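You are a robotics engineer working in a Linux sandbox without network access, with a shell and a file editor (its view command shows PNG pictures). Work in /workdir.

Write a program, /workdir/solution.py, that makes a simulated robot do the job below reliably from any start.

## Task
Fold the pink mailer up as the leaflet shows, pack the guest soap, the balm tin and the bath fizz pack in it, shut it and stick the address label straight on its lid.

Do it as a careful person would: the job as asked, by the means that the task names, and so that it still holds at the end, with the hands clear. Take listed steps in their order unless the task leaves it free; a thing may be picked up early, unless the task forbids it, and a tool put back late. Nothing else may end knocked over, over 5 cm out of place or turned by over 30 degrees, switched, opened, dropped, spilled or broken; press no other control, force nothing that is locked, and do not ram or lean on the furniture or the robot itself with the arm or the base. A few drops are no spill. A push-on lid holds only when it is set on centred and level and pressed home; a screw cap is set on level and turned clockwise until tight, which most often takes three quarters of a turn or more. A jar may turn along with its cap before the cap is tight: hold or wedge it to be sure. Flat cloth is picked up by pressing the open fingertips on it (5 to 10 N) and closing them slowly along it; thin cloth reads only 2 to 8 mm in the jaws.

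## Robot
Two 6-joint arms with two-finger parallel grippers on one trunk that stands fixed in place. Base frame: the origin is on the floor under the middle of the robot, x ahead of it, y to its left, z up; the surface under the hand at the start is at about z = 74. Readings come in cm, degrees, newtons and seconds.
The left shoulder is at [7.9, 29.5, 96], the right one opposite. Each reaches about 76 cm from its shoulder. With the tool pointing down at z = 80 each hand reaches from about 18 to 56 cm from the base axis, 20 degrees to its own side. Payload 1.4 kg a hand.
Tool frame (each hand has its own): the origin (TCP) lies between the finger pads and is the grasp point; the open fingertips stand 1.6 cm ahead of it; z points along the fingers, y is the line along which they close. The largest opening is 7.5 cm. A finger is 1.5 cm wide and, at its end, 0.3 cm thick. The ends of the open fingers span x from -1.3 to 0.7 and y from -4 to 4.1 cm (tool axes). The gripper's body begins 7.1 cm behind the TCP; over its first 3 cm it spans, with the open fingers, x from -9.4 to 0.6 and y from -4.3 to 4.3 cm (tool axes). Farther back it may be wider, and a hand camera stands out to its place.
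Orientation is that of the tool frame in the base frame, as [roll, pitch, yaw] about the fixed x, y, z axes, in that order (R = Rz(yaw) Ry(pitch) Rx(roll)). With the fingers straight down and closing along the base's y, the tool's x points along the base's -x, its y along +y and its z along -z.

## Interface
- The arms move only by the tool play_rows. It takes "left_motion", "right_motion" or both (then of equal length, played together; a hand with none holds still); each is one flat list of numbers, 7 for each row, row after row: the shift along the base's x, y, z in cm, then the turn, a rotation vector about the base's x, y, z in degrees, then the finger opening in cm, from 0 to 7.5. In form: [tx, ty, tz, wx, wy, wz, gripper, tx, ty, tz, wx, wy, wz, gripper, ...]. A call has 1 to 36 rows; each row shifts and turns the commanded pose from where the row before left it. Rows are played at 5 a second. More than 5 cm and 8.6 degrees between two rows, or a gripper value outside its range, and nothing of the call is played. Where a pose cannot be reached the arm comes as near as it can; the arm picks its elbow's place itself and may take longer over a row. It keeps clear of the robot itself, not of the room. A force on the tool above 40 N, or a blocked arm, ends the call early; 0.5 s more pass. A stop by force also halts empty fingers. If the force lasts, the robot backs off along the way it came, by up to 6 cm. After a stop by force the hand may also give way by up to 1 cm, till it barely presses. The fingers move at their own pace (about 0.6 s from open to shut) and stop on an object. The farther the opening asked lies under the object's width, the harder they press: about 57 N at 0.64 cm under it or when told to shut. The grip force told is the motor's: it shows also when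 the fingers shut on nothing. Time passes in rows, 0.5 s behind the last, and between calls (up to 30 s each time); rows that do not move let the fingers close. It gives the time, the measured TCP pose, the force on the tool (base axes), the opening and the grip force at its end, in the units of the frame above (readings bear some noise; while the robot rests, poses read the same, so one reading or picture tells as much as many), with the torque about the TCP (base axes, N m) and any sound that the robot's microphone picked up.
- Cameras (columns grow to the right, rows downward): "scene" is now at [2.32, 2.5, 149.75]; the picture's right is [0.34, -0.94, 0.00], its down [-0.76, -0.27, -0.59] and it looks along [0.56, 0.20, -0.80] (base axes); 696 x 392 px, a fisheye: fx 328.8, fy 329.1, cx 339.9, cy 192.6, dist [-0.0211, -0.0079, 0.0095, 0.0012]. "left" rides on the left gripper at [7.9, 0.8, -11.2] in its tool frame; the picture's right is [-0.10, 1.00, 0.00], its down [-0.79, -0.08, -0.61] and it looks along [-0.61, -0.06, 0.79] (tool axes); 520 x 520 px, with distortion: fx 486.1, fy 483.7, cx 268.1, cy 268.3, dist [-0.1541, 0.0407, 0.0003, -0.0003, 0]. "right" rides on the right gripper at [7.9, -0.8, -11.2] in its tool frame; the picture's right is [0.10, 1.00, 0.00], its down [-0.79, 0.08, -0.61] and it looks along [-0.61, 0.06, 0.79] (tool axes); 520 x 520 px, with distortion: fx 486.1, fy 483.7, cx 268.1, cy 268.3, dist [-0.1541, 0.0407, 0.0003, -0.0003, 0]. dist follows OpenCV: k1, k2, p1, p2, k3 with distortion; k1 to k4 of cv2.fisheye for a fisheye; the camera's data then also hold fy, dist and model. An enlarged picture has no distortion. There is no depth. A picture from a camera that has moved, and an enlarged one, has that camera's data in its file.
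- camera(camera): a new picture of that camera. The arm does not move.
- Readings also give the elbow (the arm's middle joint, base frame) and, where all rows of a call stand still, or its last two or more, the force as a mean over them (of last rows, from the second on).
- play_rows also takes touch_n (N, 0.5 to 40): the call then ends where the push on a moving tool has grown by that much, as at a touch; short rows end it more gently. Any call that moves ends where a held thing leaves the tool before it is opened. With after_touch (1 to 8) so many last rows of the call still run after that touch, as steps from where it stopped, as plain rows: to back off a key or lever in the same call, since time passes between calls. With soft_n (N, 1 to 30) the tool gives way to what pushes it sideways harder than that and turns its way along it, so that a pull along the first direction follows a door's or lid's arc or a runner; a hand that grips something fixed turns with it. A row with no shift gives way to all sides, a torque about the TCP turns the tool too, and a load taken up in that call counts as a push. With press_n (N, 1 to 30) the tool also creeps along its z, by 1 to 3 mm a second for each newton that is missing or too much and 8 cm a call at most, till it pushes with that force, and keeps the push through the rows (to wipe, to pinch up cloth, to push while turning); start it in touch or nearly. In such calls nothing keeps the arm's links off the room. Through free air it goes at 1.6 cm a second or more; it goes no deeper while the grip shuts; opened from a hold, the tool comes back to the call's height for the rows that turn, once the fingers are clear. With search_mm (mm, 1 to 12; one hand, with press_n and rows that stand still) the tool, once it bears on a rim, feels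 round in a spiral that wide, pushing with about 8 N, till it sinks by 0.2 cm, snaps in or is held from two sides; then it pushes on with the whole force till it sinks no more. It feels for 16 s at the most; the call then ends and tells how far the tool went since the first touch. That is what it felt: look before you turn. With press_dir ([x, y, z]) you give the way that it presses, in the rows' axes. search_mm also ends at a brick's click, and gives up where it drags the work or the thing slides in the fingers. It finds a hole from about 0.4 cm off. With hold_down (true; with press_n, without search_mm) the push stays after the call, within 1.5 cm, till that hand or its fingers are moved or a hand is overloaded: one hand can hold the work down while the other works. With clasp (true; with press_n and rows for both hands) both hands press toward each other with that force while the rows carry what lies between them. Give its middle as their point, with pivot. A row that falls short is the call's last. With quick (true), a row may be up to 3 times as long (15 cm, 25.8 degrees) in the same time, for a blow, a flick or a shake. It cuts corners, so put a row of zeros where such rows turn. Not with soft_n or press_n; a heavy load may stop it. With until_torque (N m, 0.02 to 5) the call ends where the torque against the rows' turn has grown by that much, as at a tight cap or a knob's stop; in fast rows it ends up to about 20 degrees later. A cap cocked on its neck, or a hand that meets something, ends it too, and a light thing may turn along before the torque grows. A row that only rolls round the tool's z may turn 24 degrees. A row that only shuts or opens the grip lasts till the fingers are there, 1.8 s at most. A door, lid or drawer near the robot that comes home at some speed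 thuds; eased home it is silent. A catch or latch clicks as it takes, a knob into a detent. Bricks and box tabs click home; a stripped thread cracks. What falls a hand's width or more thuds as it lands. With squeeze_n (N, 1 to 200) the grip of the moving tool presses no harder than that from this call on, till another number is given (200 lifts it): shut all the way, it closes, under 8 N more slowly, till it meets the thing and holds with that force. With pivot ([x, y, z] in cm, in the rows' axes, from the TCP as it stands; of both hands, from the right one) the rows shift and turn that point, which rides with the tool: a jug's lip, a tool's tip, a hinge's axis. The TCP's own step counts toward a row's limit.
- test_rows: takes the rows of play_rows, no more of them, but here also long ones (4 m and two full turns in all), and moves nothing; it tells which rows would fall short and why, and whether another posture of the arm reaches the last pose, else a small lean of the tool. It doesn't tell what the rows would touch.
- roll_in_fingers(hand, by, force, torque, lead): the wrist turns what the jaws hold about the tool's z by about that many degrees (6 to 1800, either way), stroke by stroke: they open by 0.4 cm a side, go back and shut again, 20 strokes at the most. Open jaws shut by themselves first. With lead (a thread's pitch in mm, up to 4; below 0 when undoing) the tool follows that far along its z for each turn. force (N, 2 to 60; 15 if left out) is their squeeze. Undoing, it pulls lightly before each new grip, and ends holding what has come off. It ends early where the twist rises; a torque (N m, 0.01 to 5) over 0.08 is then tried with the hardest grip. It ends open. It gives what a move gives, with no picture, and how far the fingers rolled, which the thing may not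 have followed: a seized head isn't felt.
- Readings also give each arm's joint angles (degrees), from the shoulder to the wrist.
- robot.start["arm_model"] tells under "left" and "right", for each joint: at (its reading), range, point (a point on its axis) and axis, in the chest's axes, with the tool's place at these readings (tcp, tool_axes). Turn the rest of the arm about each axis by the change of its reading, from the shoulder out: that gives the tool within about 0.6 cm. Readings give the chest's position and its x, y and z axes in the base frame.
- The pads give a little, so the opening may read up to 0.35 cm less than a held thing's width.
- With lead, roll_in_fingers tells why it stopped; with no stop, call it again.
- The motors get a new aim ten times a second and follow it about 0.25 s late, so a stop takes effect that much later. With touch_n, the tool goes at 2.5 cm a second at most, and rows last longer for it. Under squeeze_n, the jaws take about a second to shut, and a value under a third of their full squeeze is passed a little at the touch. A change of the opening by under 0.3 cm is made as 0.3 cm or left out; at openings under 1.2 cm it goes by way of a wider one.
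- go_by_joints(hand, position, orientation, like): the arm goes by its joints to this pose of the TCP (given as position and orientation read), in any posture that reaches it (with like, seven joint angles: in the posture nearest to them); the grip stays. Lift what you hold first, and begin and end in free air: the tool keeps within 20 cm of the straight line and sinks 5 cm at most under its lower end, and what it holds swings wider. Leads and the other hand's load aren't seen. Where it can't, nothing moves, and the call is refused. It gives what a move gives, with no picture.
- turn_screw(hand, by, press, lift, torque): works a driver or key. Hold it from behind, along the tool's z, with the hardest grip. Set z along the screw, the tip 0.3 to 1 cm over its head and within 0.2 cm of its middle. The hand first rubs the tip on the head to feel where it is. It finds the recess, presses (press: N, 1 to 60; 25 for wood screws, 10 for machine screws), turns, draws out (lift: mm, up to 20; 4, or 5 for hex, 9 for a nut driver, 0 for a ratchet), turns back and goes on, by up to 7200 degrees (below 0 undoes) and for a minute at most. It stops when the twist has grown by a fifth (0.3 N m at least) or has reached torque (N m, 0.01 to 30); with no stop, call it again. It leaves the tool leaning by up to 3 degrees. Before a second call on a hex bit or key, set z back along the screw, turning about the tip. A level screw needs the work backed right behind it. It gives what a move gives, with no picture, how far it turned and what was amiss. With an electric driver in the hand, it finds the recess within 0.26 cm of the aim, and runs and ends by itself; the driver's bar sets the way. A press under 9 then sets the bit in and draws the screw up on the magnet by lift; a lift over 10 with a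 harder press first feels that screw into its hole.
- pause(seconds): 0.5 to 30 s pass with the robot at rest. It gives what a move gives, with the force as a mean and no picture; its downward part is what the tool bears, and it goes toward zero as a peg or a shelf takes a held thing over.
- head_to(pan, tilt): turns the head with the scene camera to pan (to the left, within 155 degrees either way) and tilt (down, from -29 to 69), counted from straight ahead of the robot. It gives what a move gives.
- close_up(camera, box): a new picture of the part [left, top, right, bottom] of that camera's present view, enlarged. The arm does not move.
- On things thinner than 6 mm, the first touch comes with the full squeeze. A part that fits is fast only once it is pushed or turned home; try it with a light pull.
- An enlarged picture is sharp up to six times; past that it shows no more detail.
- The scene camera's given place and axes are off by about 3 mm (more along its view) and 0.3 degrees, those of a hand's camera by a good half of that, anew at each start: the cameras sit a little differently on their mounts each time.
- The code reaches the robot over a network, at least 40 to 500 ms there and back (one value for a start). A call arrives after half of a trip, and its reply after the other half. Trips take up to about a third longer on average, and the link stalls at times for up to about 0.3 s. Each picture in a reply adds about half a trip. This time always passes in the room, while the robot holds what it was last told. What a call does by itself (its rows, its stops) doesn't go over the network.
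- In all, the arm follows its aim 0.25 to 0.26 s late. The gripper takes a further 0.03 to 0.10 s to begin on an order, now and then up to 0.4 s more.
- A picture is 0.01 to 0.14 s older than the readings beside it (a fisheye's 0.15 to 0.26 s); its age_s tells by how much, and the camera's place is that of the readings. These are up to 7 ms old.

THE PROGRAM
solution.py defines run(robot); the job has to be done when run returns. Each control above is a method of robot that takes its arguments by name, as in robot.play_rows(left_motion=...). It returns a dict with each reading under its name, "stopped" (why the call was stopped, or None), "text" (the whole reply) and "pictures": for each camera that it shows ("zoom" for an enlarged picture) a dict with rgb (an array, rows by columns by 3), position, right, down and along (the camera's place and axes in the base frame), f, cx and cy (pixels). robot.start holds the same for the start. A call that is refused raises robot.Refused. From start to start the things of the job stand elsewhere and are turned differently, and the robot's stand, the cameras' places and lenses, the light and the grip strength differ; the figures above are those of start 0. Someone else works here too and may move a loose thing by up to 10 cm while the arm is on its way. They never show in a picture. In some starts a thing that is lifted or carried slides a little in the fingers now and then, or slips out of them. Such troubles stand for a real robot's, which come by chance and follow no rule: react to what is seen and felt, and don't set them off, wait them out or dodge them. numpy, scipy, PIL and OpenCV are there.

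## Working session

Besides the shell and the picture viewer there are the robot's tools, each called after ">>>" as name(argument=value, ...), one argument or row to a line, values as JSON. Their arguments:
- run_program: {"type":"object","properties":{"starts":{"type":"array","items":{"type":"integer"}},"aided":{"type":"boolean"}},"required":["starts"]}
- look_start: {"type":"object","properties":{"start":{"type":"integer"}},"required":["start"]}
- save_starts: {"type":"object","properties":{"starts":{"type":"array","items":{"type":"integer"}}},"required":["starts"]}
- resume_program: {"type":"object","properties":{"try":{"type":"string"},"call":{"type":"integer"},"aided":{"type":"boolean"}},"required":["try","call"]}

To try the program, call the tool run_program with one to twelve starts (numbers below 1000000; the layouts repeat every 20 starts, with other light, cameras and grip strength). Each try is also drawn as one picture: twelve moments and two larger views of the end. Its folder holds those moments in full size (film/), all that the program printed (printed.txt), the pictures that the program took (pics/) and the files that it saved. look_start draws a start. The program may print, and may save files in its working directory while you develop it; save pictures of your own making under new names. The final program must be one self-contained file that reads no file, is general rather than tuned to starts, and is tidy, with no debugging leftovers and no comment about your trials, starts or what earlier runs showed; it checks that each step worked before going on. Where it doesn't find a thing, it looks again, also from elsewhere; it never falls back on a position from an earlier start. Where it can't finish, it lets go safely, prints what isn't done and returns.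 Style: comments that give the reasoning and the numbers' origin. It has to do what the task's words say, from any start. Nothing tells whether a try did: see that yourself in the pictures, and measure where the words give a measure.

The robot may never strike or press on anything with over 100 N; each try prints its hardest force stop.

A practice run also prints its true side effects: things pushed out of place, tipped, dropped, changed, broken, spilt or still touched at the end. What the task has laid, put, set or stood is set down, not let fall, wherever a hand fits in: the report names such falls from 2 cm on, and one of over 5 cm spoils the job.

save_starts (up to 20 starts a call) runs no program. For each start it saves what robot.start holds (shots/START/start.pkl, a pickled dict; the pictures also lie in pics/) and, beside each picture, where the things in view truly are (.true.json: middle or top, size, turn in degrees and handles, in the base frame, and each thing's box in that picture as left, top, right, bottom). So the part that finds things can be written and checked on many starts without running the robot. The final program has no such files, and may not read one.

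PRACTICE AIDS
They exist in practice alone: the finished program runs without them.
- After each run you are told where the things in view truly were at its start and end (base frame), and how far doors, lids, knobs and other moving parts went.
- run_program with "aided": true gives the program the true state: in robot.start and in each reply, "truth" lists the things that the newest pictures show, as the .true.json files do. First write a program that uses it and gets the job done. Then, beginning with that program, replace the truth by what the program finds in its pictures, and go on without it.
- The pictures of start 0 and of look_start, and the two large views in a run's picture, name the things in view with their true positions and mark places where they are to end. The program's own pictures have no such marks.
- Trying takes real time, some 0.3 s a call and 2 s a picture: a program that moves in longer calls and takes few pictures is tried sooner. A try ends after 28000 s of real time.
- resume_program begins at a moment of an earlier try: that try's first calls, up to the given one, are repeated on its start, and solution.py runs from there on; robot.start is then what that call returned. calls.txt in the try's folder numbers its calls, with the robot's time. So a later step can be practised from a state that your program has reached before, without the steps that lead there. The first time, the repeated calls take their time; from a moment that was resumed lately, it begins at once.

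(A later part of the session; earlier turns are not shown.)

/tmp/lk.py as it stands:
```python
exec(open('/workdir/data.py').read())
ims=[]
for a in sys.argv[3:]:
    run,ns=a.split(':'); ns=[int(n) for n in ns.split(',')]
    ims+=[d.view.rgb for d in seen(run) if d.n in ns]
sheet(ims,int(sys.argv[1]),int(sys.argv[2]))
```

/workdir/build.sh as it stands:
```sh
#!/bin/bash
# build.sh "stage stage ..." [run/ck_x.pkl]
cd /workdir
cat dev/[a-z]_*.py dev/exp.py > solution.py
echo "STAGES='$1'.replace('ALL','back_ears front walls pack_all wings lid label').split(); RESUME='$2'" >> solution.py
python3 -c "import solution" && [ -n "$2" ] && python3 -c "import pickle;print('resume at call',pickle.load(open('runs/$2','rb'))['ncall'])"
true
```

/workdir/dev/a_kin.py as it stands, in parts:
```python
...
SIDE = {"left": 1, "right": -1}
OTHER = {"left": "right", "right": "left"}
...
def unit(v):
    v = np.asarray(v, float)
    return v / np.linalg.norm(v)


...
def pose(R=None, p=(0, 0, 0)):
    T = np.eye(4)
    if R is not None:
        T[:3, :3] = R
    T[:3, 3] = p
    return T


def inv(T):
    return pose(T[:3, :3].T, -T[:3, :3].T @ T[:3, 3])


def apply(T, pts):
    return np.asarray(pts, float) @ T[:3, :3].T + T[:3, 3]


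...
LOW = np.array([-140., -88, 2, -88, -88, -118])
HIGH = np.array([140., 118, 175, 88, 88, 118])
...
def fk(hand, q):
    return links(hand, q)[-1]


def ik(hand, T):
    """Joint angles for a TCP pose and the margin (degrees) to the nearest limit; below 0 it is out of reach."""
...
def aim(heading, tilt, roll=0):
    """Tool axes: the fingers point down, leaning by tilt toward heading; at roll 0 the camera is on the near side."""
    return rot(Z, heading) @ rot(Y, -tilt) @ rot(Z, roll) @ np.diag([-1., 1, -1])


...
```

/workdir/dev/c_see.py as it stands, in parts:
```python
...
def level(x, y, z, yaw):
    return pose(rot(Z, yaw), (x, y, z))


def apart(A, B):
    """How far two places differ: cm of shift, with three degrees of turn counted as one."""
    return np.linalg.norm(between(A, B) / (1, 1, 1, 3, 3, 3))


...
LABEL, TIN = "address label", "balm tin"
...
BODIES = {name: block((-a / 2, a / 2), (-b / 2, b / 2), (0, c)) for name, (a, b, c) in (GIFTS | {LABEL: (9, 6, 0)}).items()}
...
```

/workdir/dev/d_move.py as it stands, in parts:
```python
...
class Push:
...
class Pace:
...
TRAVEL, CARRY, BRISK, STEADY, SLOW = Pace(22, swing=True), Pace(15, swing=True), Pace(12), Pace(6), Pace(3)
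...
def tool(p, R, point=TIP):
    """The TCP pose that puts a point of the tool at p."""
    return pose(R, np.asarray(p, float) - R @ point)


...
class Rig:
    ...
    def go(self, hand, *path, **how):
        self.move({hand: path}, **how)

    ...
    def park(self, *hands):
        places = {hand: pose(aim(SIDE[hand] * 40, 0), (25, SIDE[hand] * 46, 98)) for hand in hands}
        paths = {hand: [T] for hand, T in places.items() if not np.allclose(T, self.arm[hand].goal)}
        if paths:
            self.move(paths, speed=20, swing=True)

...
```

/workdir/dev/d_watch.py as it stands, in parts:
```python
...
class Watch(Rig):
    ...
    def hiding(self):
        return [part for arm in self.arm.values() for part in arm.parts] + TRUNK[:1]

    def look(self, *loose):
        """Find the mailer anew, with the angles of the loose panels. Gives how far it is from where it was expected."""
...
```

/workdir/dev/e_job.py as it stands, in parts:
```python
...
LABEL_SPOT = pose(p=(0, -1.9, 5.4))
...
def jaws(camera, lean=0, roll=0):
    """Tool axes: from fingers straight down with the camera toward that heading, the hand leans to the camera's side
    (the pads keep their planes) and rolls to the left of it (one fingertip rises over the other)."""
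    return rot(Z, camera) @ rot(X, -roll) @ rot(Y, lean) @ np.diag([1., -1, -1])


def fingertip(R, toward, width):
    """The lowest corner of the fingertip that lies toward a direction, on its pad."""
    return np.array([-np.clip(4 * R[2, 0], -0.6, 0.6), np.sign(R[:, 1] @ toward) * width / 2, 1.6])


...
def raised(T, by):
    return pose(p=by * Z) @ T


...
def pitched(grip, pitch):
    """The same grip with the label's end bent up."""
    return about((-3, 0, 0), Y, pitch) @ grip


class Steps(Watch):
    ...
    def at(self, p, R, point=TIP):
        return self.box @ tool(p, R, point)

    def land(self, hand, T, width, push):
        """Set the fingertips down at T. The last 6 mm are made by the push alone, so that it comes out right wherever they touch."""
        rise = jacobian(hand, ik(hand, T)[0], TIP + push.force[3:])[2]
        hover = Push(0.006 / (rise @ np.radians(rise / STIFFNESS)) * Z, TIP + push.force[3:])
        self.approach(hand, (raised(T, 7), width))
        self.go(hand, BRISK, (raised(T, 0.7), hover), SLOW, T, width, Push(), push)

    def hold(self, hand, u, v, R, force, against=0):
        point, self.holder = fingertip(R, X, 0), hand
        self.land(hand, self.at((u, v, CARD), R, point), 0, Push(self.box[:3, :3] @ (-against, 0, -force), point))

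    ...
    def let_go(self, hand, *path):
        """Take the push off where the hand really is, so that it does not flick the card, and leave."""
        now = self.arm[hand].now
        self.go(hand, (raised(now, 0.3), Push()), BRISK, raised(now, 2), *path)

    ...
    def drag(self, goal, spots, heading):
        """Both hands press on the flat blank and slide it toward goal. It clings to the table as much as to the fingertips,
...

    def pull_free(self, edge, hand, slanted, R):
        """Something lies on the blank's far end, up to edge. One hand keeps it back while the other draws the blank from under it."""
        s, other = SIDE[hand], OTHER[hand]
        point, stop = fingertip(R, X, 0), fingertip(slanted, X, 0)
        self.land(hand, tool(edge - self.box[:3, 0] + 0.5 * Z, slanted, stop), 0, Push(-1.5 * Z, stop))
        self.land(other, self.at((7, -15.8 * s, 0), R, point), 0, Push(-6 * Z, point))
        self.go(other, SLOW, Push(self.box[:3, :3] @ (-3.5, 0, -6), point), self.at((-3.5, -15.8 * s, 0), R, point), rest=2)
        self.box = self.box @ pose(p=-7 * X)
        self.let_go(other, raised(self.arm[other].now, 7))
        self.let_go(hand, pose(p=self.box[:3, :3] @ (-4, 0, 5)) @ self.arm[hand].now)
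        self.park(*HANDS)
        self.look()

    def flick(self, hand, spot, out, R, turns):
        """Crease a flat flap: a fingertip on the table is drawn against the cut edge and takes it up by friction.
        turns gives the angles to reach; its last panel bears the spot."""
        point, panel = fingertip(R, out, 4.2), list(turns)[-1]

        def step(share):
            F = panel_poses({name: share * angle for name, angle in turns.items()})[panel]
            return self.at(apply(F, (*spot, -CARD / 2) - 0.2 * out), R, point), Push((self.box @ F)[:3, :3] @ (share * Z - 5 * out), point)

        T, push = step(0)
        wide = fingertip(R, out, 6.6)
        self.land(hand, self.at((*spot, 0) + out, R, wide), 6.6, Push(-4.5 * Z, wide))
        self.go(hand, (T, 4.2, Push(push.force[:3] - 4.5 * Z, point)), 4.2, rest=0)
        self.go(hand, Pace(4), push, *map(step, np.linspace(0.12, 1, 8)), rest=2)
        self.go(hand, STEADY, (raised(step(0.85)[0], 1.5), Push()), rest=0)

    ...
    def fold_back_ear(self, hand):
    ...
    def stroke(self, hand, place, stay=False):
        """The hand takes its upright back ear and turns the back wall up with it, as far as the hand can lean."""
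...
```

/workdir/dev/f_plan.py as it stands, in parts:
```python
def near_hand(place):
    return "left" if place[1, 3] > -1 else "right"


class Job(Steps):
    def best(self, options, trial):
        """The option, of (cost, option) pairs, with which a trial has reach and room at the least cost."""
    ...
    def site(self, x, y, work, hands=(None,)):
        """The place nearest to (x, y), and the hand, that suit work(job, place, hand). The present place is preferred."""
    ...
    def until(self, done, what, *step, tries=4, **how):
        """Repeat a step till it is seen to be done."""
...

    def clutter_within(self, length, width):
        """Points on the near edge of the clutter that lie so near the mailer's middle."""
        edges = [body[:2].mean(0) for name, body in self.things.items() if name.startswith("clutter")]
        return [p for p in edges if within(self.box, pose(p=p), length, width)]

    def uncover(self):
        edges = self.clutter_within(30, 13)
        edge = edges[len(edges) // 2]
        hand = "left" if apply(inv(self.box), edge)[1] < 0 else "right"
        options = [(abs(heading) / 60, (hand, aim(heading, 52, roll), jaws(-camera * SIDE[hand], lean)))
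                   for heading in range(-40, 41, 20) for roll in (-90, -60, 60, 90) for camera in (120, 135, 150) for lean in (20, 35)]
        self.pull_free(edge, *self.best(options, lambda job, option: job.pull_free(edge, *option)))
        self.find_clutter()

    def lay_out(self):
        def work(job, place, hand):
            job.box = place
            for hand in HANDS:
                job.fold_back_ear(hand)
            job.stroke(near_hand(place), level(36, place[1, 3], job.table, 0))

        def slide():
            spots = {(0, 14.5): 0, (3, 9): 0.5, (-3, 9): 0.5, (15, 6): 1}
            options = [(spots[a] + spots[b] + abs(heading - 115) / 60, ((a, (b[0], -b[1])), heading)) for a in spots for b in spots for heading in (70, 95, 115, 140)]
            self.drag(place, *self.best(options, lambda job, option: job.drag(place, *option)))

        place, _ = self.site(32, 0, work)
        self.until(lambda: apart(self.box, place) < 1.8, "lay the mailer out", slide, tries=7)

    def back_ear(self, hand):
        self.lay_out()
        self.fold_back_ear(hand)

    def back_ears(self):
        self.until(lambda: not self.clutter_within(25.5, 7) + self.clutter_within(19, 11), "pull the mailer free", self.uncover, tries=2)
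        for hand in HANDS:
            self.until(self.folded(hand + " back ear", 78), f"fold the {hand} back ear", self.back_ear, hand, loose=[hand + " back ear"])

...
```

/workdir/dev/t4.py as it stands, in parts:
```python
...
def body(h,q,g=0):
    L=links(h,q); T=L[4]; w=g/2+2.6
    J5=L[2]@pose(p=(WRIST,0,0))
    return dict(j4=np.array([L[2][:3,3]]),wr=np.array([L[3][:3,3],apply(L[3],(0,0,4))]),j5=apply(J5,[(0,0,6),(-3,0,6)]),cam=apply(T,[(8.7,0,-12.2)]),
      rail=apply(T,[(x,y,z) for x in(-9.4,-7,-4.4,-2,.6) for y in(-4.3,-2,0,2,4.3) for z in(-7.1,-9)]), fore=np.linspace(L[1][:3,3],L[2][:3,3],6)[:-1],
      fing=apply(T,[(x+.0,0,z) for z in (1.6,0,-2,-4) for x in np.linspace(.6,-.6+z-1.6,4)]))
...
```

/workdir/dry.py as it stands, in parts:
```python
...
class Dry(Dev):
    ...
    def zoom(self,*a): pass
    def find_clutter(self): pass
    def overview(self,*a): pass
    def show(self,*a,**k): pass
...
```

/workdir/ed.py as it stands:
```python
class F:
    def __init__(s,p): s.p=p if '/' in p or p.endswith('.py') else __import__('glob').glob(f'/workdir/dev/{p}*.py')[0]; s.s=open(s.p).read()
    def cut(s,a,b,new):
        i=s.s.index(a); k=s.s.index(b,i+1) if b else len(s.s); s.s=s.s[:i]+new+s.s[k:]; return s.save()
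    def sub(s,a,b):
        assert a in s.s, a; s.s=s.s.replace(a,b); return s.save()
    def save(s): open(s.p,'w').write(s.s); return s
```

```bash
cd /workdir && ./P 114_start22 42 70 | cut -c1-150; grep -E "best|nominal" runs/114_start22/log.txt | cut -c1-200; echo; ./P 114_start26 443 500 | cut -c1-150; ls runs/114_start22/pics | tail -12 | tr '\n' ' '
```

```text
43 l[21.5 -4. 7.2] e[-0.5 -0. -0.3] f[ 1.3 -0.5 -0.1] w0.0/44
44 @ 054 box[ 0.3 -0.1 0.2] -0/0
45 l[21.6 -4.2 0.3] e[-0.3 -0.2 -0.2] f[-0.9 1.2 -0.1] w0.0/45 box[ 0.3 -0.1 0.2] -0/0 tuck flap=3
46 r[ 7. -15.5 7.1] e[-0.5 0.1 -0.3] f[ 0.5 -0.1 0.3] w0.0/44
47 r[ 7. -15.9 -0.1] e[-0. -0.1 -0.1] f[-1.1 -0.4 -3.5] w0.0/44 box[ 0.3 -0.1 0.1] -0/0
48 r[ -3.6 -16. -0.1] e[-0.1 -0.2 -0.1] f[-3.2 0.4 -6.5] w0.0/45 box[-1.2 4.9 0.2] -17/0
49 r[ 4.1 -15.6 7.6] e[0.3 0.1 0.4] f[-0.2 -0.2 -0.2] w0.0/44 box[5.8 4.9 0.2] -17/0
50 l[24.6 -4. 5. ] e[-0.1 0.1 -0.4] f[-0.3 0.2 0.4] w0.0/45 box[5.9 4.9 0.2] -16/0
51 l[-10.2 52.5 22.9] e[-0. -0. 0.5] f[-0.2 -0.1 -2.2] w0.0/44 r[-15.7 -39.3 22.7] e[-0. 0.1 0.3] f[-0.5 -0.3 -1.1] w0.0/44
53 @ 066 box[ 0.3 -0.1 0.2] 0/0
55 l[24.9 -1.7 6.9] e[-0.5 -0.2 -0.6] f[ 2.5 -0.4 -0.4] w0.0/44
56 @ 070 box[ 0.3 -0.1 0.2] 0/0
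57 l[25.5 -1.9 1. ] e[ 0. -0.4 0.5] f[-1. 0.9 -0.6] w0.0/45 box[ 0.2 -0.1 0.2] 0/0
58 r[ 6.9 -15.6 7.2] e[-0.3 -0.2 -0.1] f[ 1. 1. -1.7] w0.0/44
59 r[ 7. -15.9 -0.1] e[-0. -0.1 -0.1] f[-0.1 0.2 -6.3] w0.0/45
60 r[ -3.3 -16.1 -0.1] e[ 0.2 -0.3 -0.1] f[-4.1 0.4 -5.5] w0.0/45 box[0.4 5. 0.2] -13/0
61 r[ 4.4 -15.4 7.7] e[0.4 0.2 0.4] f[-0.2 -0.3 -0.4] w0.0/45 box[7.4 5. 0.2] -13/0
62 l[28.4 -1.6 5.6] e[-0. 0.3 -0.3] f[ 0.5 -0.5 0. ] w0.0/44
63 l[-21.7 40.9 22.8] e[ 0.2 -0. 0.4] f[-0.5 -0. -2.2] w0.0/45 r[ -0.7 -48.6 22.7] e[-0.1 -0. 0.3] f[ 0.1 0.6 -1.5] w0.0/45
65 @ 082 box[ 0.2 -0.1 0.2] -0/0
67 @fail 084 box[ 0.2 -0.1 0.2] -0/0
   nominal back_ears 0.0 {'feeder': 1.7, 'clutter': 13.2, 'hands': 4.7, 'reach': 1.8}
   nominal back_ears 0.0 {'feeder': 4.0, 'clutter': 13.2, 'hands': 2.1, 'reach': 1.8}
   nominal back_ears 0.0 {'feeder': 1.7, 'clutter': 13.2, 'hands': 4.4, 'reach': 1.8}
   nominal back_ears 0.0 {'feeder': 3.1, 'clutter': 13.2, 'hands': 1.9, 'reach': 1.8}
   nominal back_ears 0.0 {'feeder': 1.7, 'clutter': 13.2, 'hands': 2.0, 'reach': 1.8}
   best back_ears 15.2 ['left', [0.7, -0.3, -0.6], [0.5, 0.3, -0.8]] {'feeder': 1.7, 'clutter': 13.2}
   best back_ears 12.2 ['left', [0.7, -0.3, -0.6], [0.3, 0.5, -0.8]] {'clutter': 11.7, 'reach': 0.2}

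443 l[-23.4 43.1 22.7] e[0.1 0.1 0.2] f[-0.2 -0.4 -2.1] w7.3/0 box[-1.3 -0.1 0.1] 1/0 tuck
444 @ 496 box[-1.2 -0.1 0.1] 0/0 tuck
   confirm 445 label None
447 l[7.9 7.1 9.4] e[0.4 0.1 0.4] f[-0.1 -0.6 -1.5] w0.0/43 box[-1.2 -0.1 0.1] 0/0 tuck
448 @ 501 box[-1.3 -0.1 0.1] 0/0 tuck
449 l[-0.1 8.7 3. ] e[ 0.4 0.3 -0. ] f[-0.5 -0.8 -0.7] w0.0/43 box[-4.8 -1.4 0.1] 19/0 tuck
450 l[8.1 6.6 9.5] e[ 0.6 -0.4 0.5] f[-0.6 0.1 -1.3] w0.0/43 box[-2.8 0.6 0.1] -10/0 tuck
451 l[ 2.6 48.4 22.6] e[0. 0.1 0.2] f[-0.2 -0.3 -1.5] w0.0/43 box[-2.8 0.6 0.1] -10/0 tuck
452 @ 505 box[-1.1 0.4 0.1] 0/0 tuck
453 l[7.4 7.1 9. ] e[-0.1 0.1 0. ] f[0.1 0. 0.1] w0.0/43 box[-1.1 0.4 0.1] 0/0 tuck
454 @ 507 box[-1.1 0.4 0.1] 0/0 tuck
455 l[4.2 8. 3.1] e[0.6 0.1 0.1] f[-1. -0.6 -1. ] w0.0/43 box[-2.6 -0.1 0.1] 7/0 tuck
456 l[7.9 6.6 9.2] e[ 0.4 -0.4 0.2] f[-0.7 0.6 0.1] w0.0/44 box[-1.8 0.3 0.1] -3/0 tuck
457 l[ 5.3 48.4 22.7] e[0.1 0.1 0.2] f[-0.3 -0.5 -1. ] w0.0/43 box[-1.8 0.3 0.1] -3/0 tuck
458 @ 511 box[-1.1 0.4 0.1] 0/0 tuck
459 r[-30.3 -15.2 6.9] e[ 0.3 -0.1 -0.3] f[1.4 2.4 2.3] w7.4/0 box[-1.1 0.4 0.1] 0/0 tuck
460 r[-31.2 -15. 8.4] e[-0.2 -0.3 -0.1] f[2.7 3.6 3. ] w0.0/55 box[-1.1 0.4 0.1] 0/0 tuck label[24.5, -27.8, 83.0] -25.0/0 [81.5, 84.4]
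461 r[-31.4 -14.6 17.4] e[ 0.3 0.1 -0.1] f[0.7 0.8 1.2] w0.0/55 box[-1.1 0.4 0.1] 0/0 tuck label[22.2, -26.6, 89.1] -26.0/75 [84.7, 93.4]
462 @ 515 box[-1.1 0.3 0.1] 0/0 tuck label[22.2, -26.6, 89.1] -26.0/75 [84.7, 93.5]
463 r[-2.8 -2. 17.7] e[ 0.2 -0.1 0.3] f[-2.7 0.3 -1.3] w0.0/54 box[-1.1 0.3 0.1] 0/0 tuck label[43.6, -1.0, 90.5] 27.0/22 [88.9, 92.0]
   SEE 464 [-2.4 -1.5 -1. ]
464 @ 517 box[1.8 0.6 0.1] 1/0 tuck label[43.6, -1.0, 90.5] 27.0/22 [88.9, 92.0]
465 r[-3.1 -2.2 17.4] e[-0.1 -0.3 -0. ] f[-3. 0.5 -0.9] w0.0/55 box[1.8 0.6 0.1] 1/0 tuck label[41.0, -2.8, 90.2] 25.0/23 [88.5, 91.8]
   SEE 466 [-6.1 -3.2 -0.7]
466 @ 519 box[5.9 0.6 0.1] 1/0 tuck label[41.0, -2.9, 90.1] 25.0/23 [88.5, 91.7]
467 r[-3. -2.2 17.2] e[-0. -0.3 -0.2] f[-2.3 1. 0.4] w0.0/55 box[5.9 0.6 0.1] 1/0 tuck label[37.3, -4.6, 90.0] 23.0/23 [88.4, 91.6]
469 @ 522 box[-1.1 0.2 0.1] 1/0 tuck label[37.3, -4.5, 90.0] 22.0/23 [88.3, 91.6]
   confirm 470 label [-0.7 -0.2  0.3 -3.7]
471 r[-9. -2.9 7. ] e[ 0. -0.4 -0.2] f[-2.7 1.3 1.2] w0.0/55 box[-1.1 0.2 0.1] 1/0 tuck label[38.4, -4.1, 80.7] 26.0/15 [79.3, 82.0]
472 l[-4.8 -2.4 12.9] e[-0.1 0.3 0. ] f[ 0.1 -0.3 0.3] w1.9/0 box[-1.1 0.2 0.1] 1/0 tuck label[38.4, -4.1, 80.7] 26.0/15 [79.3, 82.0]
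473 l[-4.4 -2.4 5.5] e[ 0.1 -0.1 0.1] f[-0.3 0.8 -6.5] w1.9/0 box[-1.1 0.2 0.1] 1/0 tuck label[38.4, -4.0, 80.7] 26.0/20 [79.3, 82.0]
474 r[-12.5 -2.9 7.7] e[ 0.2 -0.3 0.2] f[-3.5 1.8 1.1] w1.4/0 box[-1.1 0.2 0.1] 1/0 tuck label[38.5, -3.9, 81.0] 26.0/38 [79.1, 82.8]
475 r[-12.8 -2.9 10.6] e[-0.1 -0.3 0.1] f[-1.4 0.7 0.5] w1.4/0
476 r[-37.8 -34.5 22.6] e[-0.2 -0.2 0.2] f[ 0.5 0.7 -1.4] w1.4/0
477 l[-4.6 -2.9 7.5] e[ 0. -0.3 -0.3] f[0.1 0.4 0. ] w1.9/0 box[-1.1 0.2 0.1] 1/0 tuck label[38.5, -3.9, 80.9] 26.0/37 [79.2, 82.7]
478 l[-9.7 -3. 13. ] e[-0.3 -0.3 0.2] f[0.5 1.3 0.5] w1.9/0 box[-1.1 0.2 0.1] 1/0 tuck label[38.5, -3.9, 80.9] 26.0/37 [79.2, 82.7]
479 @ 533 box[-1.1 0.3 0.1] -0/0 tuck label[38.5, -3.9, 80.9] 26.0/37 [79.2, 82.7]
480 l[-9.7 0.3 2.9] e[-0.5 2.3 -2.5] f[ 0.7 0.5 -0.1] w1.9/0 box[-0.8 0.4 0.1] -0/0 tuck label[38.5, -3.7, 78.1] 27.0/67 [74.0, 82.3]
481 l[-10.1 -0.2 11.3] e[-0.1 -0.1 -0.1] f[0.4 0.7 0.9] w1.9/0 box[-0.8 0.4 0.1] -0/0 tuck label[38.5, -3.7, 78.2] 27.0/67 [74.0, 82.3]
482 l[ 3.6 48.6 22.5] e[-0.1 0. 0. ] f[ 0.1 -0.1 1.1] w1.9/0 box[-0.8 0.4 0.1] -0/0 tuck label[38.5, -3.7, 78.2] 27.0/67 [74.0, 82.3]
483 @ 537 box[-1.2 0.4 0.1] 0/0 tuck label[38.5, -3.7, 78.2] 27.0/67 [74.0, 82.3]
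   confirm 484 label None
067_zoom.json 067_zoom.png 070_zoom.json 070_zoom.png 081_zoom.json 081_zoom.png 082_zoom.json 082_zoom.png 083_zoom.json 083_zoom.png 084_zoom.json 084_zoom.png 
```

```bash
cd /workdir && python3 /tmp/lk.py 3 480 114_start26:464,466,469 114_start22:44,53,65
```

```text
(no output)
```

View /workdir/pics/m.png

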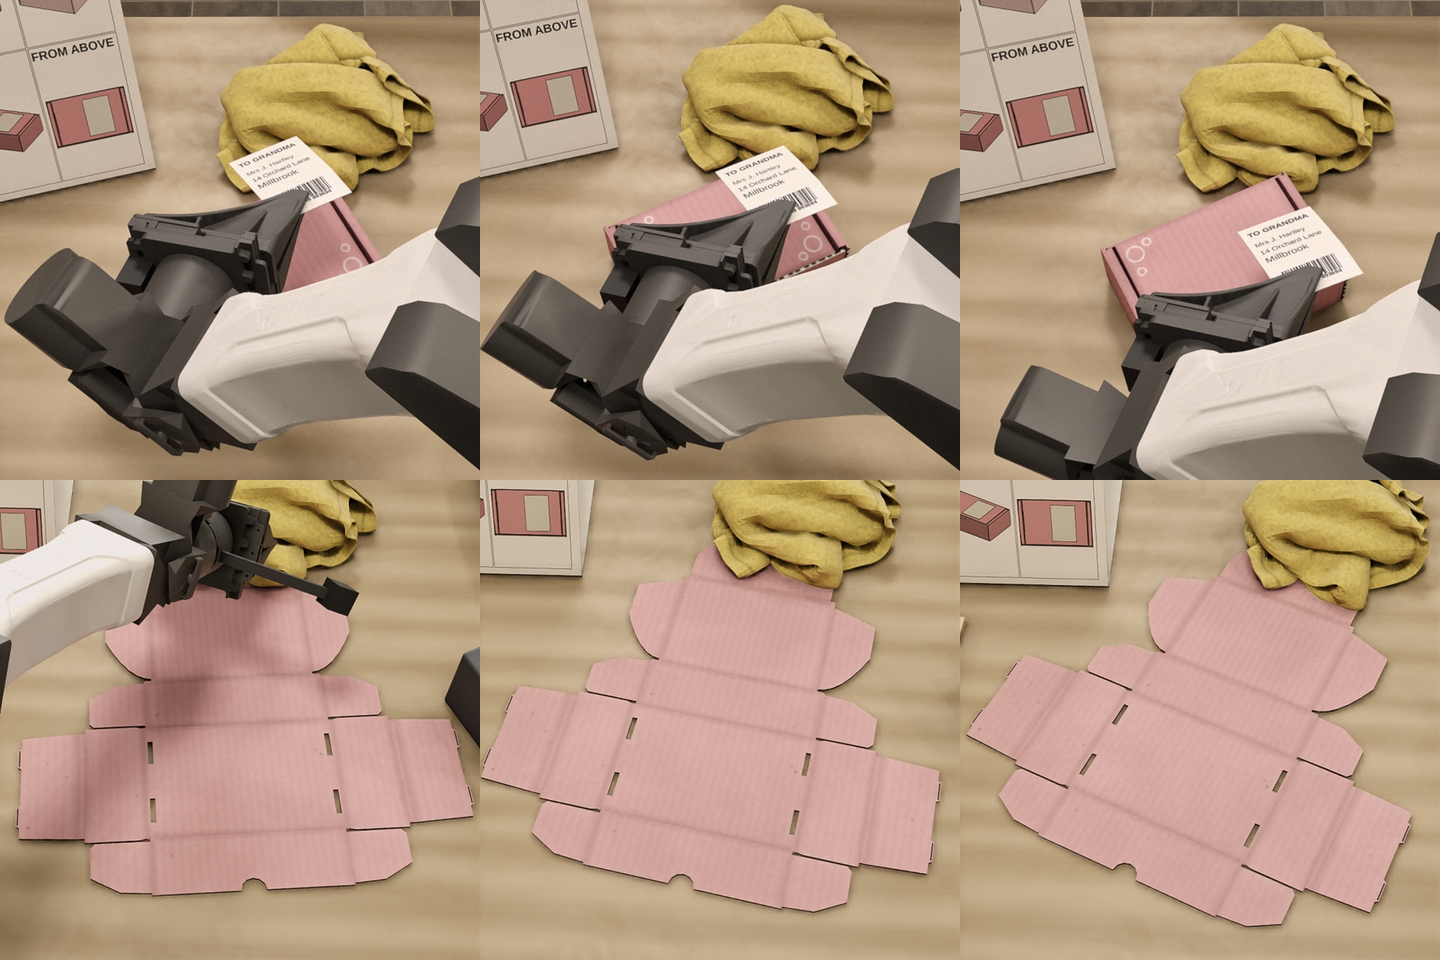

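```bash
cd /workdir && PYTHONPATH=. python3 - <<'F'
from ed import F
F('e_').sub('''        point, stop = fingertip(R, X, 0), fingertip(slanted, X, 0)
''','''        point, stop = fingertip(R, X, 5), fingertip(slanted, X, 0)
''').sub('''self.land(other, self.at((7, -15.8 * s, 0), R, point), 0, Push(-6 * Z, point))''','''self.land(other, self.at((7, -15.3 * s, 0), R, point), 5, Push(-6 * Z, point))''').sub('''self.at((-3.5, -15.8 * s, 0), R, point), rest=2)''','''self.at((-3.5, -17 * s, 0), R, point), rest=2)''').cut('''        self.look()
        for _ in range(3):
            unhidden''','''        expected = arm.now @ inv(grip)''','''        def hover():
            self.go("right", CARRY, raised(self.box @ LABEL_SPOT, 12) @ pitched(grip, 14), rest=3)

        self.look()
        unhidden = self.box
        hover()
        if self.look(behind=[apply(arm.now @ inv(grip), BODIES[LABEL] * 1.3)]) < 2:
            self.box = unhidden
        else:
            self.go("right", CARRY, pose(p=-14 * Y) @ arm.goal)
            self.look()
            hover()
        spot = self.box @ LABEL_SPOT
''').sub('''BRISK, raised(arm.now, 6), squeeze_n=200)''','''BRISK, reachable(hand, raised(arm.now, 6)), squeeze_n=200)''')
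F('a_kin').cut('def read_joints','def read_pose','''def reachable(hand, T):
    """T, or else what becomes of it when the joints stay within their limits."""
    return fk(hand, np.clip(ik(hand, T)[0], LOW + 1.5, HIGH - 1.5))


''')
F('d_watch').sub('def look(self, *loose):','def look(self, *loose, behind=()):').sub('self.wood["scene"], self.hiding())\n            fits','self.wood["scene"], [*self.hiding(), *behind])\n            fits')
F('f_').sub('def look(self, *loose):','def look(self, *loose, behind=()):').sub('jaws(-camera * SIDE[hand], lean)))','jaws(-camera * SIDE[hand], lean, 8 * SIDE[hand])))').sub('for camera in (120, 135, 150)','for camera in (95, 105, 115)').sub('self.uncover, tries=2)','self.uncover, tries=3)').sub('''        for _ in range(4):
            place, hand = self.site(38, 0, there, hands)
            if apart(self.box, place) < 1.5 and''','''        for play in (1.5, 1.5, 2, 3, 4):
            place, hand = self.site(38, 0, there, hands)
            if apart(self.box, place) < play and''')
F('z_').sub('def look(self, *loose):','def look(self, *loose, **k):').sub('Job.look(self, *loose)','Job.look(self, *loose, **k)')
F('e_').sub('self.angles.update(front=89, back=89)','self.angles.update(front=88.5, back=88.5)')
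F
grep -n "def hover" -A16 dev/e_job.py; DBG=1 ./D ALL 2 6 11; ./build.sh "back_ears" 114_start22/ck_x_v.pkl
```

```text
555:        def hover():
556-            self.go("right", CARRY, raised(self.box @ LABEL_SPOT, 12) @ pitched(grip, 14), rest=3)
557-
558-        self.look()
559-        unhidden = self.box
560-        hover()
561-        if self.look(behind=[apply(arm.now @ inv(grip), BODIES[LABEL] * 1.3)]) < 2:
562-            self.box = unhidden
563-        else:
564-            self.go("right", CARRY, pose(p=-14 * Y) @ arm.goal)
565-            self.look()
566-            hover()
567-        spot = self.box @ LABEL_SPOT
568-        expected = arm.now @ inv(grip) @ about((-1.5, 0, 0), Y, 7)
569-        if (seen := self.seen_at("scene", LABEL, expected)) is not None:
570-            skew = inv(expected) @ seen
571-        elif self.seen_at("scene", LABEL, self.places[LABEL]) is not None:
2: best back_ears 16.1 [left, [0.6, -0.5, -0.6], [0.0, 0.4, -0.9]] {feeder:pull_free: 2.1, clutter:pull_free: 12.4, reach:pull_free: 0.8, hands:pull_free: 0.2} best pack_all 1.2 [180, -6, 0] {} best wings 1.9 [(48.0, 3.0, 0), None] {reach:fold_tuck: 0.0}
11: best wings 1.9 [(48.0, 3.0, 0), None] {reach:fold_tuck: 0.0}
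6: best back_ears 3.7 [(26.0, 6.0, 0), None] {clutter:stroke: 1.4} best back_ears 1.0 [((15, 6), (0, -14.5)), 115] {} best back_ears 3.1 [(26.0, 6.0, 0), None] {clutter:stroke: 1.4} best front 3.5 [(36.0, 8.0, 0), right] {trunk:fold_front: 1.6} best front 4.9 [(36.0, 8.0, 0), right] {board:park: 0.6, clutter:park: 0.8, trunk:fold_front: 1.6} best front 2.6 [(36.0, 8.0, 0), right] {trunk:fold_front: 1.6} best front 1.0 [(36.0, 8.0, 0), right] {} best front 1.0 [(36.0, 0.0, 0), left] {} best walls 1.7 [(43.0, 6.0, 0), left] {feeder:roll_over: 0.0} best pack_all 1.3 [180, 0, 0] {bath:take_gift: 0.7} best pack_all 2.1 [0, 0, -16] {} best wings 2.1 [(46.0, 1.0, 10), None] {reach:fold_tuck: 0.1} best label 5.1 [(-4.1, 1.1, -135), 72, 33, 20] {clutter:swivel: 0.3, clutter:park: 0.3, clutter:take_label: 0.3, feeder:take_label: 0.4, reach:take_label: 0.1, clutter:hover: 0.3, clutter:stick_label: 0.3, clutter:press: 0.3}
resume at call 42
```

```bash
cd /workdir && PYTHONPATH=. python3 - <<'F'
from ed import F
F('e_').sub('''        unhidden = self.box
        hover()''','''        unhidden, aside = self.box, arm.goal
        hover()''').sub('CARRY, pose(p=-14 * Y) @ arm.goal)','CARRY, aside)')
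F
./build.sh "back_ears" 114_start22/ck_x_v.pkl
```

```text
resume at call 42
```

>>> resume_program(
  try="114_start22",
  call=42,
  aided=true,
)

```text
start 22: the program ran to its end; ended at 200 s after 39 calls; force stops 0; side effects: none; picture: runs/115_start22/film.png
truly, at the start (base frame, cm): pink mailer middle [45.6, -5.5, 74.2], turned -87.0 degrees; guest soap middle [43.8, 33.9, 75.9], turned -94.0 degrees; pink mailer inside top [46.0, -5.5, 74.3], turned -87.0 degrees; balm tin middle [51.6, 33.3, 75.8], turned -94.0 degrees; bath fizz pack middle [59.4, 32.7, 76.0], turned -94.0 degrees; address label middle [48.0, -34.4, 81.5], turned -65.0 degrees; label feeder middle [51.4, -32.7, 77.7], turned -65.0 degrees; pink mailer right inner wall middle [46.6, -22.9, 74.2], turned to -0.0 degrees (shut 90.0, open 0.0); pink mailer right wall top middle [46.4, -20.0, 74.2], turned to -0.0 degrees (shut 90.0, open 0.0); pink mailer right front ear middle [38.1, -16.9, 74.2], turned to 0.0 degrees (shut 90.0, open 0.0); gift board middle [51.6, 33.3, 74.4], turned -94.0 degrees; pink mailer right outer wall middle [46.3, -17.0, 74.2], turned to 0.0 degrees (shut 90.0, open 0.0); pink mailer right back ear middle [54.4, -16.0, 74.2], turned to -0.0 degrees (shut 90.0, open 0.0)
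truly, at the end (base frame, cm): pink mailer middle [46.0, 7.3, 74.2], turned -127.0 degrees; guest soap middle [43.8, 33.9, 75.9], turned -94.0 degrees; pink mailer inside top [46.4, 7.1, 74.3], turned -127.0 degrees; address label middle [48.0, -34.4, 81.5], turned -65.0 degrees; label feeder middle [51.4, -32.7, 77.7], turned -65.0 degrees; gift board middle [51.6, 33.3, 74.4], turned -94.0 degrees; pink mailer left front ear middle [46.1, 21.0, 74.2], turned to 0.3 degrees (shut 90.0, open 0.0); pink mailer front wall middle [39.4, 12.3, 74.2], turned to 0.1 degrees (shut 90.0, open 0.0)
truly, parts that move: pink mailer right inner wall turns from 90 (shut) to 0 (open) degrees: -0 at the start, -0 to -0 on the way, 0 at the end; pink mailer right wall top turns from 90 (shut) to 0 (open) degrees: -0 at the start, -0 to -0 on the way, -0 at the end; pink mailer right front ear turns from 90 (shut) to 0 (open) degrees: 0 at the start, 0 to 0.1 on the way, 0.1 at the end; pink mailer right outer wall turns from 90 (shut) to 0 (open) degrees: 0 at the start, 0 to 0.8 on the way, 0.2 at the end; pink mailer right back ear turns from 90 (shut) to 0 (open) degrees: -0 at the start, -0 to 0.2 on the way, 0.2 at the end; pink mailer front wall turns from 90 (shut) to 0 (open) degrees: 0.1 at the start, 0.1 to 0.1 on the way, 0.1 at the end; pink mailer left front ear turns from 90 (shut) to 0 (open) degrees: 0.3 at the start, 0.3 to 0.3 on the way, 0.3 at the end; pink mailer back wall turns from 90 (shut) to 0 (open) degrees: 0.3 at the start, -0 to 0.3 on the way, 0 at the end
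```

```bash
cd /workdir && ./P 115_start22 42 90 | cut -c1-130; grep -E "best" runs/115_start22/log.txt | cut -c1-200
```

```text
43 l[21.4 -4.4 7.3] e[-0.6 -0.4 -0.2] f[ 3.2 -1.3 -1.6] w0.0/44
44 @ 056 box[ 0.3 -0.1 0.2] -0/0
45 l[21.4 -4.5 0.3] e[-0.5 -0.6 -0.2] f[ 3.3 -1.2 -3.5] w0.0/45 box[ 0.3 -0.1 0.1] -0/0
46 r[ 4.8 -13.7 7.8] e[-0.2 0.1 0.2] f[ 0.4 -0.2 -0.1] w5.0/0
47 r[ 6.7 -15.3 -0.1] e[-0.3 0. -0.1] f[ 0.3 -0. -5.9] w5.0/0
48 r[ -3. -16. -0.] e[ 0.5 1. -0. ] f[-4.8 -2.3 -2.2] w5.0/2 box[-1.9 4.2 0.2] -16/0
49 r[ 2.3 -14.4 7.7] e[0.2 0.1 0.2] f[-0.1 -0.2 -0.3] w5.0/0 box[5.2 4.3 0.2] -16/0
50 l[24.3 -4.7 4.8] e[-0. 0. -0.6] f[-0.4 0.3 0.7] w0.0/44
51 l[19.1 40.2 13.7] e[ 29.4 -12.3 -8.7] f[ 0.2 0.2 -1.4] w0.0/44 r[-15.7 -39.3 22.7] e[0.1 0.1 0.3] f[-0.4 -0.3 -0.8] w5.0/0
52 l[-10.1 52.5 22.8] e[0.1 0. 0.4] f[-0.4 0.1 -2.5] w0.0/45 r[-15.7 -39.3 22.7] e[0. 0.1 0.3] f[-0.4 -0.3 -0.9] w5.0/0
54 @ 069 box[ 0.2 -0.1 0.2] -0/0
56 l[24.5 -1.7 7.2] e[-0.3 -0.3 -0.3] f[0.2 0.4 0.3] w0.0/44
57 @ 074 box[ 0.3 -0.1 0.2] -0/0
58 l[24.7 -1.6 0.5] e[-0.2 -0.2 -0. ] f[-2. 1.2 0.1] w0.0/44
59 r[ 4.4 -14.3 7.7] e[-0.4 -0.1 0. ] f[ 0.7 -0. 0.5] w5.0/0
60 r[ 6.8 -15.2 0. ] e[-0.2 0.1 0. ] f[-0.1 -0.5 -4.9] w5.0/0
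61 r[ -3.6 -17.1 0. ] e[-0.1 -0.1 0. ] f[-3.2 1. -8.1] w5.0/1 box[0.3 4.4 0.2] -11/0
62 r[ 1.5 -15.8 8.2] e[0.2 0.1 0.5] f[-0.1 -0.2 -0.2] w5.0/0 box[7.2 4.4 0.2] -11/0
63 l[27.6 -1.2 5. ] e[ 0. 0.4 -0.5] f[ 0.5 -0.8 -0.5] w0.0/44 box[7.3 4.4 0.2] -11/0
64 l[-20.9 42. 22.8] e[-0. 0. 0.4] f[ 0. -0.3 -1.9] w0.0/45 r[ -0.7 -47.7 22.7] e[0.1 0. 0.3] f[-0.4 -0.3 -1.7] w5.0/0
66 @ 086 box[ 0.3 -0. 0.2] -0/0
68 l[22.3 -1.7 7.4] e[-0.4 -0.3 -0.3] f[ 0.8 0.4 -0.2] w0.0/45
69 @ 090 box[ 0.3 -0.1 0.2] 0/0
70 l[22.5 -2.1 0.3] e[-0.3 -0.3 -0.2] f[ 2.5 0.2 -3.5] w0.0/45 box[ 0.3 -0.1 0.2] 0/0 tuck flap=3
71 r[ 4.4 -14.9 7.6] e[-0.3 -0.3 -0.1] f[ 0.5 1.1 -1.2] w5.0/0
72 r[ 6.9 -15.4 0. ] e[-0.1 -0.1 0. ] f[-0.2 0.3 -6.8] w5.0/0
73 r[ -3.3 -17.3 0. ] e[ 0.2 -0.3 0. ] f[ -3.8 3.1 -12.5] w5.0/2 box[0.2 4.5 0.2] -13/0
74 r[ 1.6 -16.5 8.1] e[0.2 0.2 0.4] f[-0.2 -0. -0.3] w5.0/0 box[7.2 4.5 0.2] -13/0
75 l[25.4 -1.4 5.2] e[-0.1 0.3 -0.4] f[-1.5 -0.2 1.2] w0.0/45 box[7.2 4.3 0.2] -13/0
76 l[-27.7 31.1 22.8] e[ 0.1 -0. 0.4] f[-0.4 -0. -1.4] w0.0/44 r[ 9.7 -53. 22.6] e[-0.1 -0.1 0.2] f[ 0.2 1.1 -1.6] w5.0/0
78 @ 101 box[ 0.3 -0.1 0.2] -0/0
80 @fail 103 box[ 0.3 -0.1 0.2] -0/0
   best back_ears 15.6 ['left', [0.6, -0.5, -0.6], [0.0, 0.4, -0.9]] {'feeder': 1.7, 'clutter': 13.2, 'hands': 0.0}
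   best back_ears 12.0 ['left', [0.7, -0.3, -0.6], [0.0, 0.6, -0.8]] {'clutter': 11.7}
   best back_ears 14.5 ['left', [0.8, 0.0, -0.6], [-0.1, 0.6, -0.8]] {'board': 0.0, 'clutter': 14.4, 'hands': 0.1}
```

```bash
cd /workdir && grep -E "^[0-9]+ .*box" runs/113_start2/log.txt | sed -n 1,22p | grep -E "r\[.*l\[|l\[.*r\[" | cut -c1-170 | head -8; PYTHONPATH=. python3 - <<'F'
from ed import F
F('e_').cut('    def pull_free','    def flick','''    def shove(self, u, v, hand, R):
        """Push what lies on the blank from (u, v) on off its far end, with spread fingers so that it does not turn."""
        s, other, point = SIDE[hand], OTHER[hand], fingertip(R, -Z, 5) * (1, 0, 1)
        height = 0.7 + 2.5 * abs(R[2, 1])
        start, end = (self.at((along, v, height), R, point) for along in (u - 1.5, 28))
        self.hold(other, 0, -5 * s, jaws(-100 * s, 36), 15)
        self.go(hand, TRAVEL, (raised(start, 5), 5), STEADY, start, SLOW, (end, Push(self.box[:3, 0])), rest=2)
        self.go(hand, (raised(start, 2), Push()), rest=0)
        self.let_go(other, raised(self.arm[other].now, 7))
        self.park(*HANDS)
        self.look()

''')
F('f_').cut('    def clutter_within','    def back_ear(','''    def clutter_within(self, length, width):
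        """Points (u, v) on the near edge of the clutter that lie so near the mailer's middle."""
        edges = [apply(inv(self.box), body[:2].mean(0))[:2] for name, body in self.things.items() if name.startswith("clutter")]
        return [(u, v) for u, v in edges if abs(u) < length and abs(v) < width]

    def uncovered(self):
        return not self.clutter_within(25.5, 7) + self.clutter_within(19, 11)

    def uncover(self):
        """What lies on the blank's far end rides along with it. So the blank is drawn up by the overlap, and the thing is pushed back to where it lay."""
        self.slide(self.box @ pose(p=(min(self.clutter_within(30, 13))[0] - 28) * X))
        self.find_clutter()
        if not self.uncovered():
            u, v = np.transpose(self.clutter_within(30, 15))
            options = [(abs(heading) / 40 + abs(roll) / 40, (u.min(), v.mean(), hand, aim(heading, 42 + abs(roll) / 6, roll)))
                       for hand in HANDS for heading in (-20, 0, 20) for roll in range(-60, 61, 20)]
            self.shove(*self.best(options, lambda job, option: job.shove(*option)))
            self.find_clutter()

    def slide(self, place):
        def stride():
            spots = {(0, 14.5): 0, (3, 9): 0.5, (-3, 9): 0.5, (15, 6): 1}
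            options = [(spots[a] + spots[b] + abs(heading - 115) / 60, ((a, (b[0], -b[1])), heading)) for a in spots for b in spots for heading in (70, 95, 115, 140)]
            self.drag(place, *self.best(options, lambda job, option: job.drag(place, *option)))

        self.until(lambda: apart(self.box, place) < 1.8, "lay the mailer out", stride, tries=7)

    def lay_out(self):
        def work(job, place, hand):
            job.box = place
            for hand in HANDS:
                job.fold_back_ear(hand)
            job.stroke(near_hand(place), level(36, place[1, 3], job.table, 0))

        self.slide(self.site(32, 0, work)[0])

''').sub('''self.until(lambda: not self.clutter_within(25.5, 7) + self.clutter_within(19, 11), "pull''','''self.until(self.uncovered, "pull''')
F('dry.py').sub("def find_clutter(self): pass","""def find_clutter(self):
        self.nf=getattr(self,'nf',0)+1; self.things={k:b+(X*(5.5*(-1)**self.nf) if k.startswith('clutter') and -20<b[0,1]<2 else 0) for k,b in self.things.items()}""")
F
DBG=1 ./D "survey back_ears" 2;  ./build.sh "back_ears" 114_start22/ck_x_v.pkl; ./Q 114_start26 "could not lay" 60 0 | grep -E "@|l\[.*r\[" | cut -c1-150
```

```text
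45 l[22.2 -0.4 0.4] e[-0.4 -0.4 -0.1] r[0 0 0] f[-0.9 1.4 0.1] w0.0/44 box[-0.1 -0.1 0.2] -0/0
50 l[25.5 0.1 5.1] e[-0.2 0.1 -0.5] r[0 0 0] f[-1.4 1. 1.3] w0.0/44 box[ 4. -0.9 0.2] 3/0
61 l[25. -2.3 4.9] e[-0.2 0. -0.5] r[0 0 0] f[-1.1 1.1 0.9] w0.0/45 box[ 4.5 -0.8 0.2] 2/0
72 l[25. -2.1 4.8] e[-0.2 -0. -0.5] r[0 1 0] f[-1.6 1.7 1.8] w0.0/45 box[ 4.2 -0.8 0.2] 2/0
78 l[22.4 -1.6 0.4] e[-0.3 -0.1 -0.1] r[0 0 0] f[-0.1 0.6 -0.9] w0.0/44 box[-0.1 -0.3 0.2] 1/1
2: best back_ears 14.5 [((0, 14.5), (0, -14.5)), 115] {feeder:drag: 2.1, clutter:drag: 12.4, clutter:park: 0.0} best back_ears 44.3 [np.float64(22.5), np.float64(-3.4), right, [0.7, 0.0, -0.7]] {clutter:hold: 14.6, clutter:shove: 14.6, clutter:park: 14.6}
resume at call 42
46 l[17.2 -0.8 0.6] e[-0.3 1.8 0.3] f[ 0.8 -6.1 -12.8] w2.0/0 r[ -4.6 -16.4 0.2] e[-0.2 -0.2 -0. ] f[-3.3 -0.7 -6.2] w2.0/0
47 l[16.2 4.9 7.8] e[ 0.6 -0.3 0. ] f[-1. 0.4 0.7] w2.0/0 r[ 0.2 -14.6 8. ] e[0.8 0.4 0.6] f[-0.9 -0.4 -0.4] w2.0/0
48 l[ 9.6 37.8 22.4] e[-0.1 0.2 -0. ] f[ 0.2 -0.5 0.7] w2.0/0 r[-16.2 -50.6 22.7] e[0.1 0. 0.3] f[-0.2 0. -1. ] w2.0/0
49 @ 061
51 @ 064
55 l[3.5 8.1 0.7] e[-4.1 1.8 0.4] f[ 6.8 -2.4 -15.8] w1.9/0 r[ -4.5 -14.6 0.3] e[-0.2 0.1 0. ] f[-3.7 -0.3 -6.6] w2.0/1
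56 l[0.3 8.4 7.8] e[ 0.3 -0.3 -0. ] f[-0.3 0.5 0.5] w2.0/0 r[ -0.9 -14. 7.9] e[0.2 0.3 0.4] f[ 0. 0.6 -3.4] w2.0/0
57 l[-3. 40.1 22.4] e[ 0. 0.1 -0. ] f[ 0.1 -0.2 0.6] w2.0/0 r[ -3. -52. 22.7] e[ 0. -0. 0.2] f[-0.1 0.2 -1.4] w2.0/0
58 @ 074
60 @ 076
64 l[3.5 8.3 0.7] e[-3.1 0.8 0.4] f[ 6.3 -1.3 -13.9] w1.9/0 r[ -1.8 -14.7 0.3] e[-0.1 0.1 0. ] f[-3.7 -0.8 -6.8] w2.0/0
65 l[1.4 7.9 7.9] e[ 0.6 -0.5 0.1] f[-0.6 1. 0.8] w2.0/0 r[ -0.2 -13.8 7.8] e[0.2 0.3 0.3] f[-0.2 -0.1 -1.3] w2.0/0
66 l[-3. 39.9 22.6] e[ 0. -0.1 0.1] f[-0.1 0.1 -0.9] w2.0/0 r[ -3. -52.1 22.6] e[ 0. -0.1 0.2] f[-0.1 0.4 -1.3] w2.0/0
67 @ 086
69 @ 088
73 l[ 4. 14.1 0.6] e[-0.2 0.2 0.4] f[ 3.5 -1. -14.1] w2.0/0 r[ -0.5 -14.8 0.3] e[-0.1 -0. -0. ] f[-3.3 -1.7 -6.3] w2.0/0
74 l[ 1.7 13.8 7.9] e[ 0.8 -0.3 0.1] f[-1. 0.5 1. ] w2.0/0 r[ 0.5 -13.3 8. ] e[0.6 0.7 0.6] f[-0.4 -0.6 -1.2] w2.0/0
75 l[-2.9 40. 22.2] e[ 0.1 0. -0.2] f[0.1 0.2 1.6] w2.0/0 r[ -2.9 -51.9 22.5] e[0.1 0.1 0.1] f[-0.2 -0.2 0.8] w2.0/0
76 @ 097
78 @ 100
82 l[ 0.1 14. 0.8] e[-4. 0.1 0.5] f[ 6.7 1. -17.4] w1.9/0 r[ -0.4 -14.8 0.2] e[-0.1 -0.1 -0. ] f[-3.1 -2.5 -5. ] w2.0/0
83 l[-2.1 13.1 8. ] e[ 0.8 -0.4 0. ] f[-0.8 0.7 0.8] w2.0/0 r[ 0.1 -13.7 7.9] e[0.2 0.4 0.4] f[ 0.2 -0.3 -1. ] w2.0/0
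84 l[-3.1 39.9 22.2] e[-0.1 -0.1 -0.3] f[0.4 0.3 2.3] w2.0/0 r[ -3. -52. 22.7] e[ 0. -0. 0.2] f[-0.2 0.2 -0.9] w2.0/0
85 @ 109
87 @ 111
91 l[ 0.1 14.1 0.8] e[-3.6 0. 0.5] f[ 6.3 0.8 -19.2] w1.9/0 r[ -0.5 -14.9 0.3] e[-0.1 -0.2 0. ] f[-3.2 -1.4 -7.5] w2.0/0
92 l[-1.7 13.3 7.9] e[ 0.9 -0.3 0. ] f[-1.1 0.3 0.1] w2.0/0 r[ 0.1 -13.8 7.8] e[0.2 0.3 0.4] f[ 0.1 -0.1 -1.1] w2.0/0
93 l[-3. 40. 22.2] e[ 0. 0. -0.3] f[0.1 0.2 2.2] w2.0/0 r[ -3.1 -52.1 22.7] e[-0.1 -0.1 0.3] f[ 0. 0.6 -1.3] w2.0/0
94 @ 120
96 @ 122
100 l[ 0.2 14.2 0.7] e[-2.9 -0.2 0.5] f[ 5.9 0.9 -18.6] w1.9/0 r[ -0.3 -14.5 0.3] e[-0. 0. 0.] f[-3.8 0.5 -8. ] w2.0/1
101 l[-1.2 13.1 8.1] e[ 0.8 -0.4 0.2] f[-0.9 0.6 -0.4] w2.0/0 r[ 0.3 -13.5 8. ] e[0.3 0.4 0.5] f[ 0. 0.3 -3.5] w2.0/0
102 l[-2.9 39.9 22.3] e[ 0.1 -0.1 -0.2] f[-0. 0.4 1.7] w2.0/0 r[ -2.8 -51.9 22.9] e[0.2 0.1 0.4] f[-0.6 -0.4 -1.7] w2.0/0
103 @ 131
```

```bash
cd /workdir && PYTHONPATH=. python3 - <<'F'
from ed import F
F('e_').sub('''            paths[hand] = [Pace(max(2, np.linalg.norm(way) / 2)), Push(3.3 * unit(way) - 7 * Z, point), tool(start + 0.8 * way, R, point)]
''','''            start[2] = max(start[2], apply(self.arm[hand].now, point)[2])
            paths[hand] = [Pace(max(2, np.linalg.norm(way) / 2)), (tool(start - 0.2 * way, R, point), Push(3.3 * unit(way) - 7 * Z, point)),
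                           tool(start + 0.8 * way, R, point)]
''')
F
./build.sh "back_ears" 114_start22/ck_x_v.pkl
```

```text
resume at call 42
```

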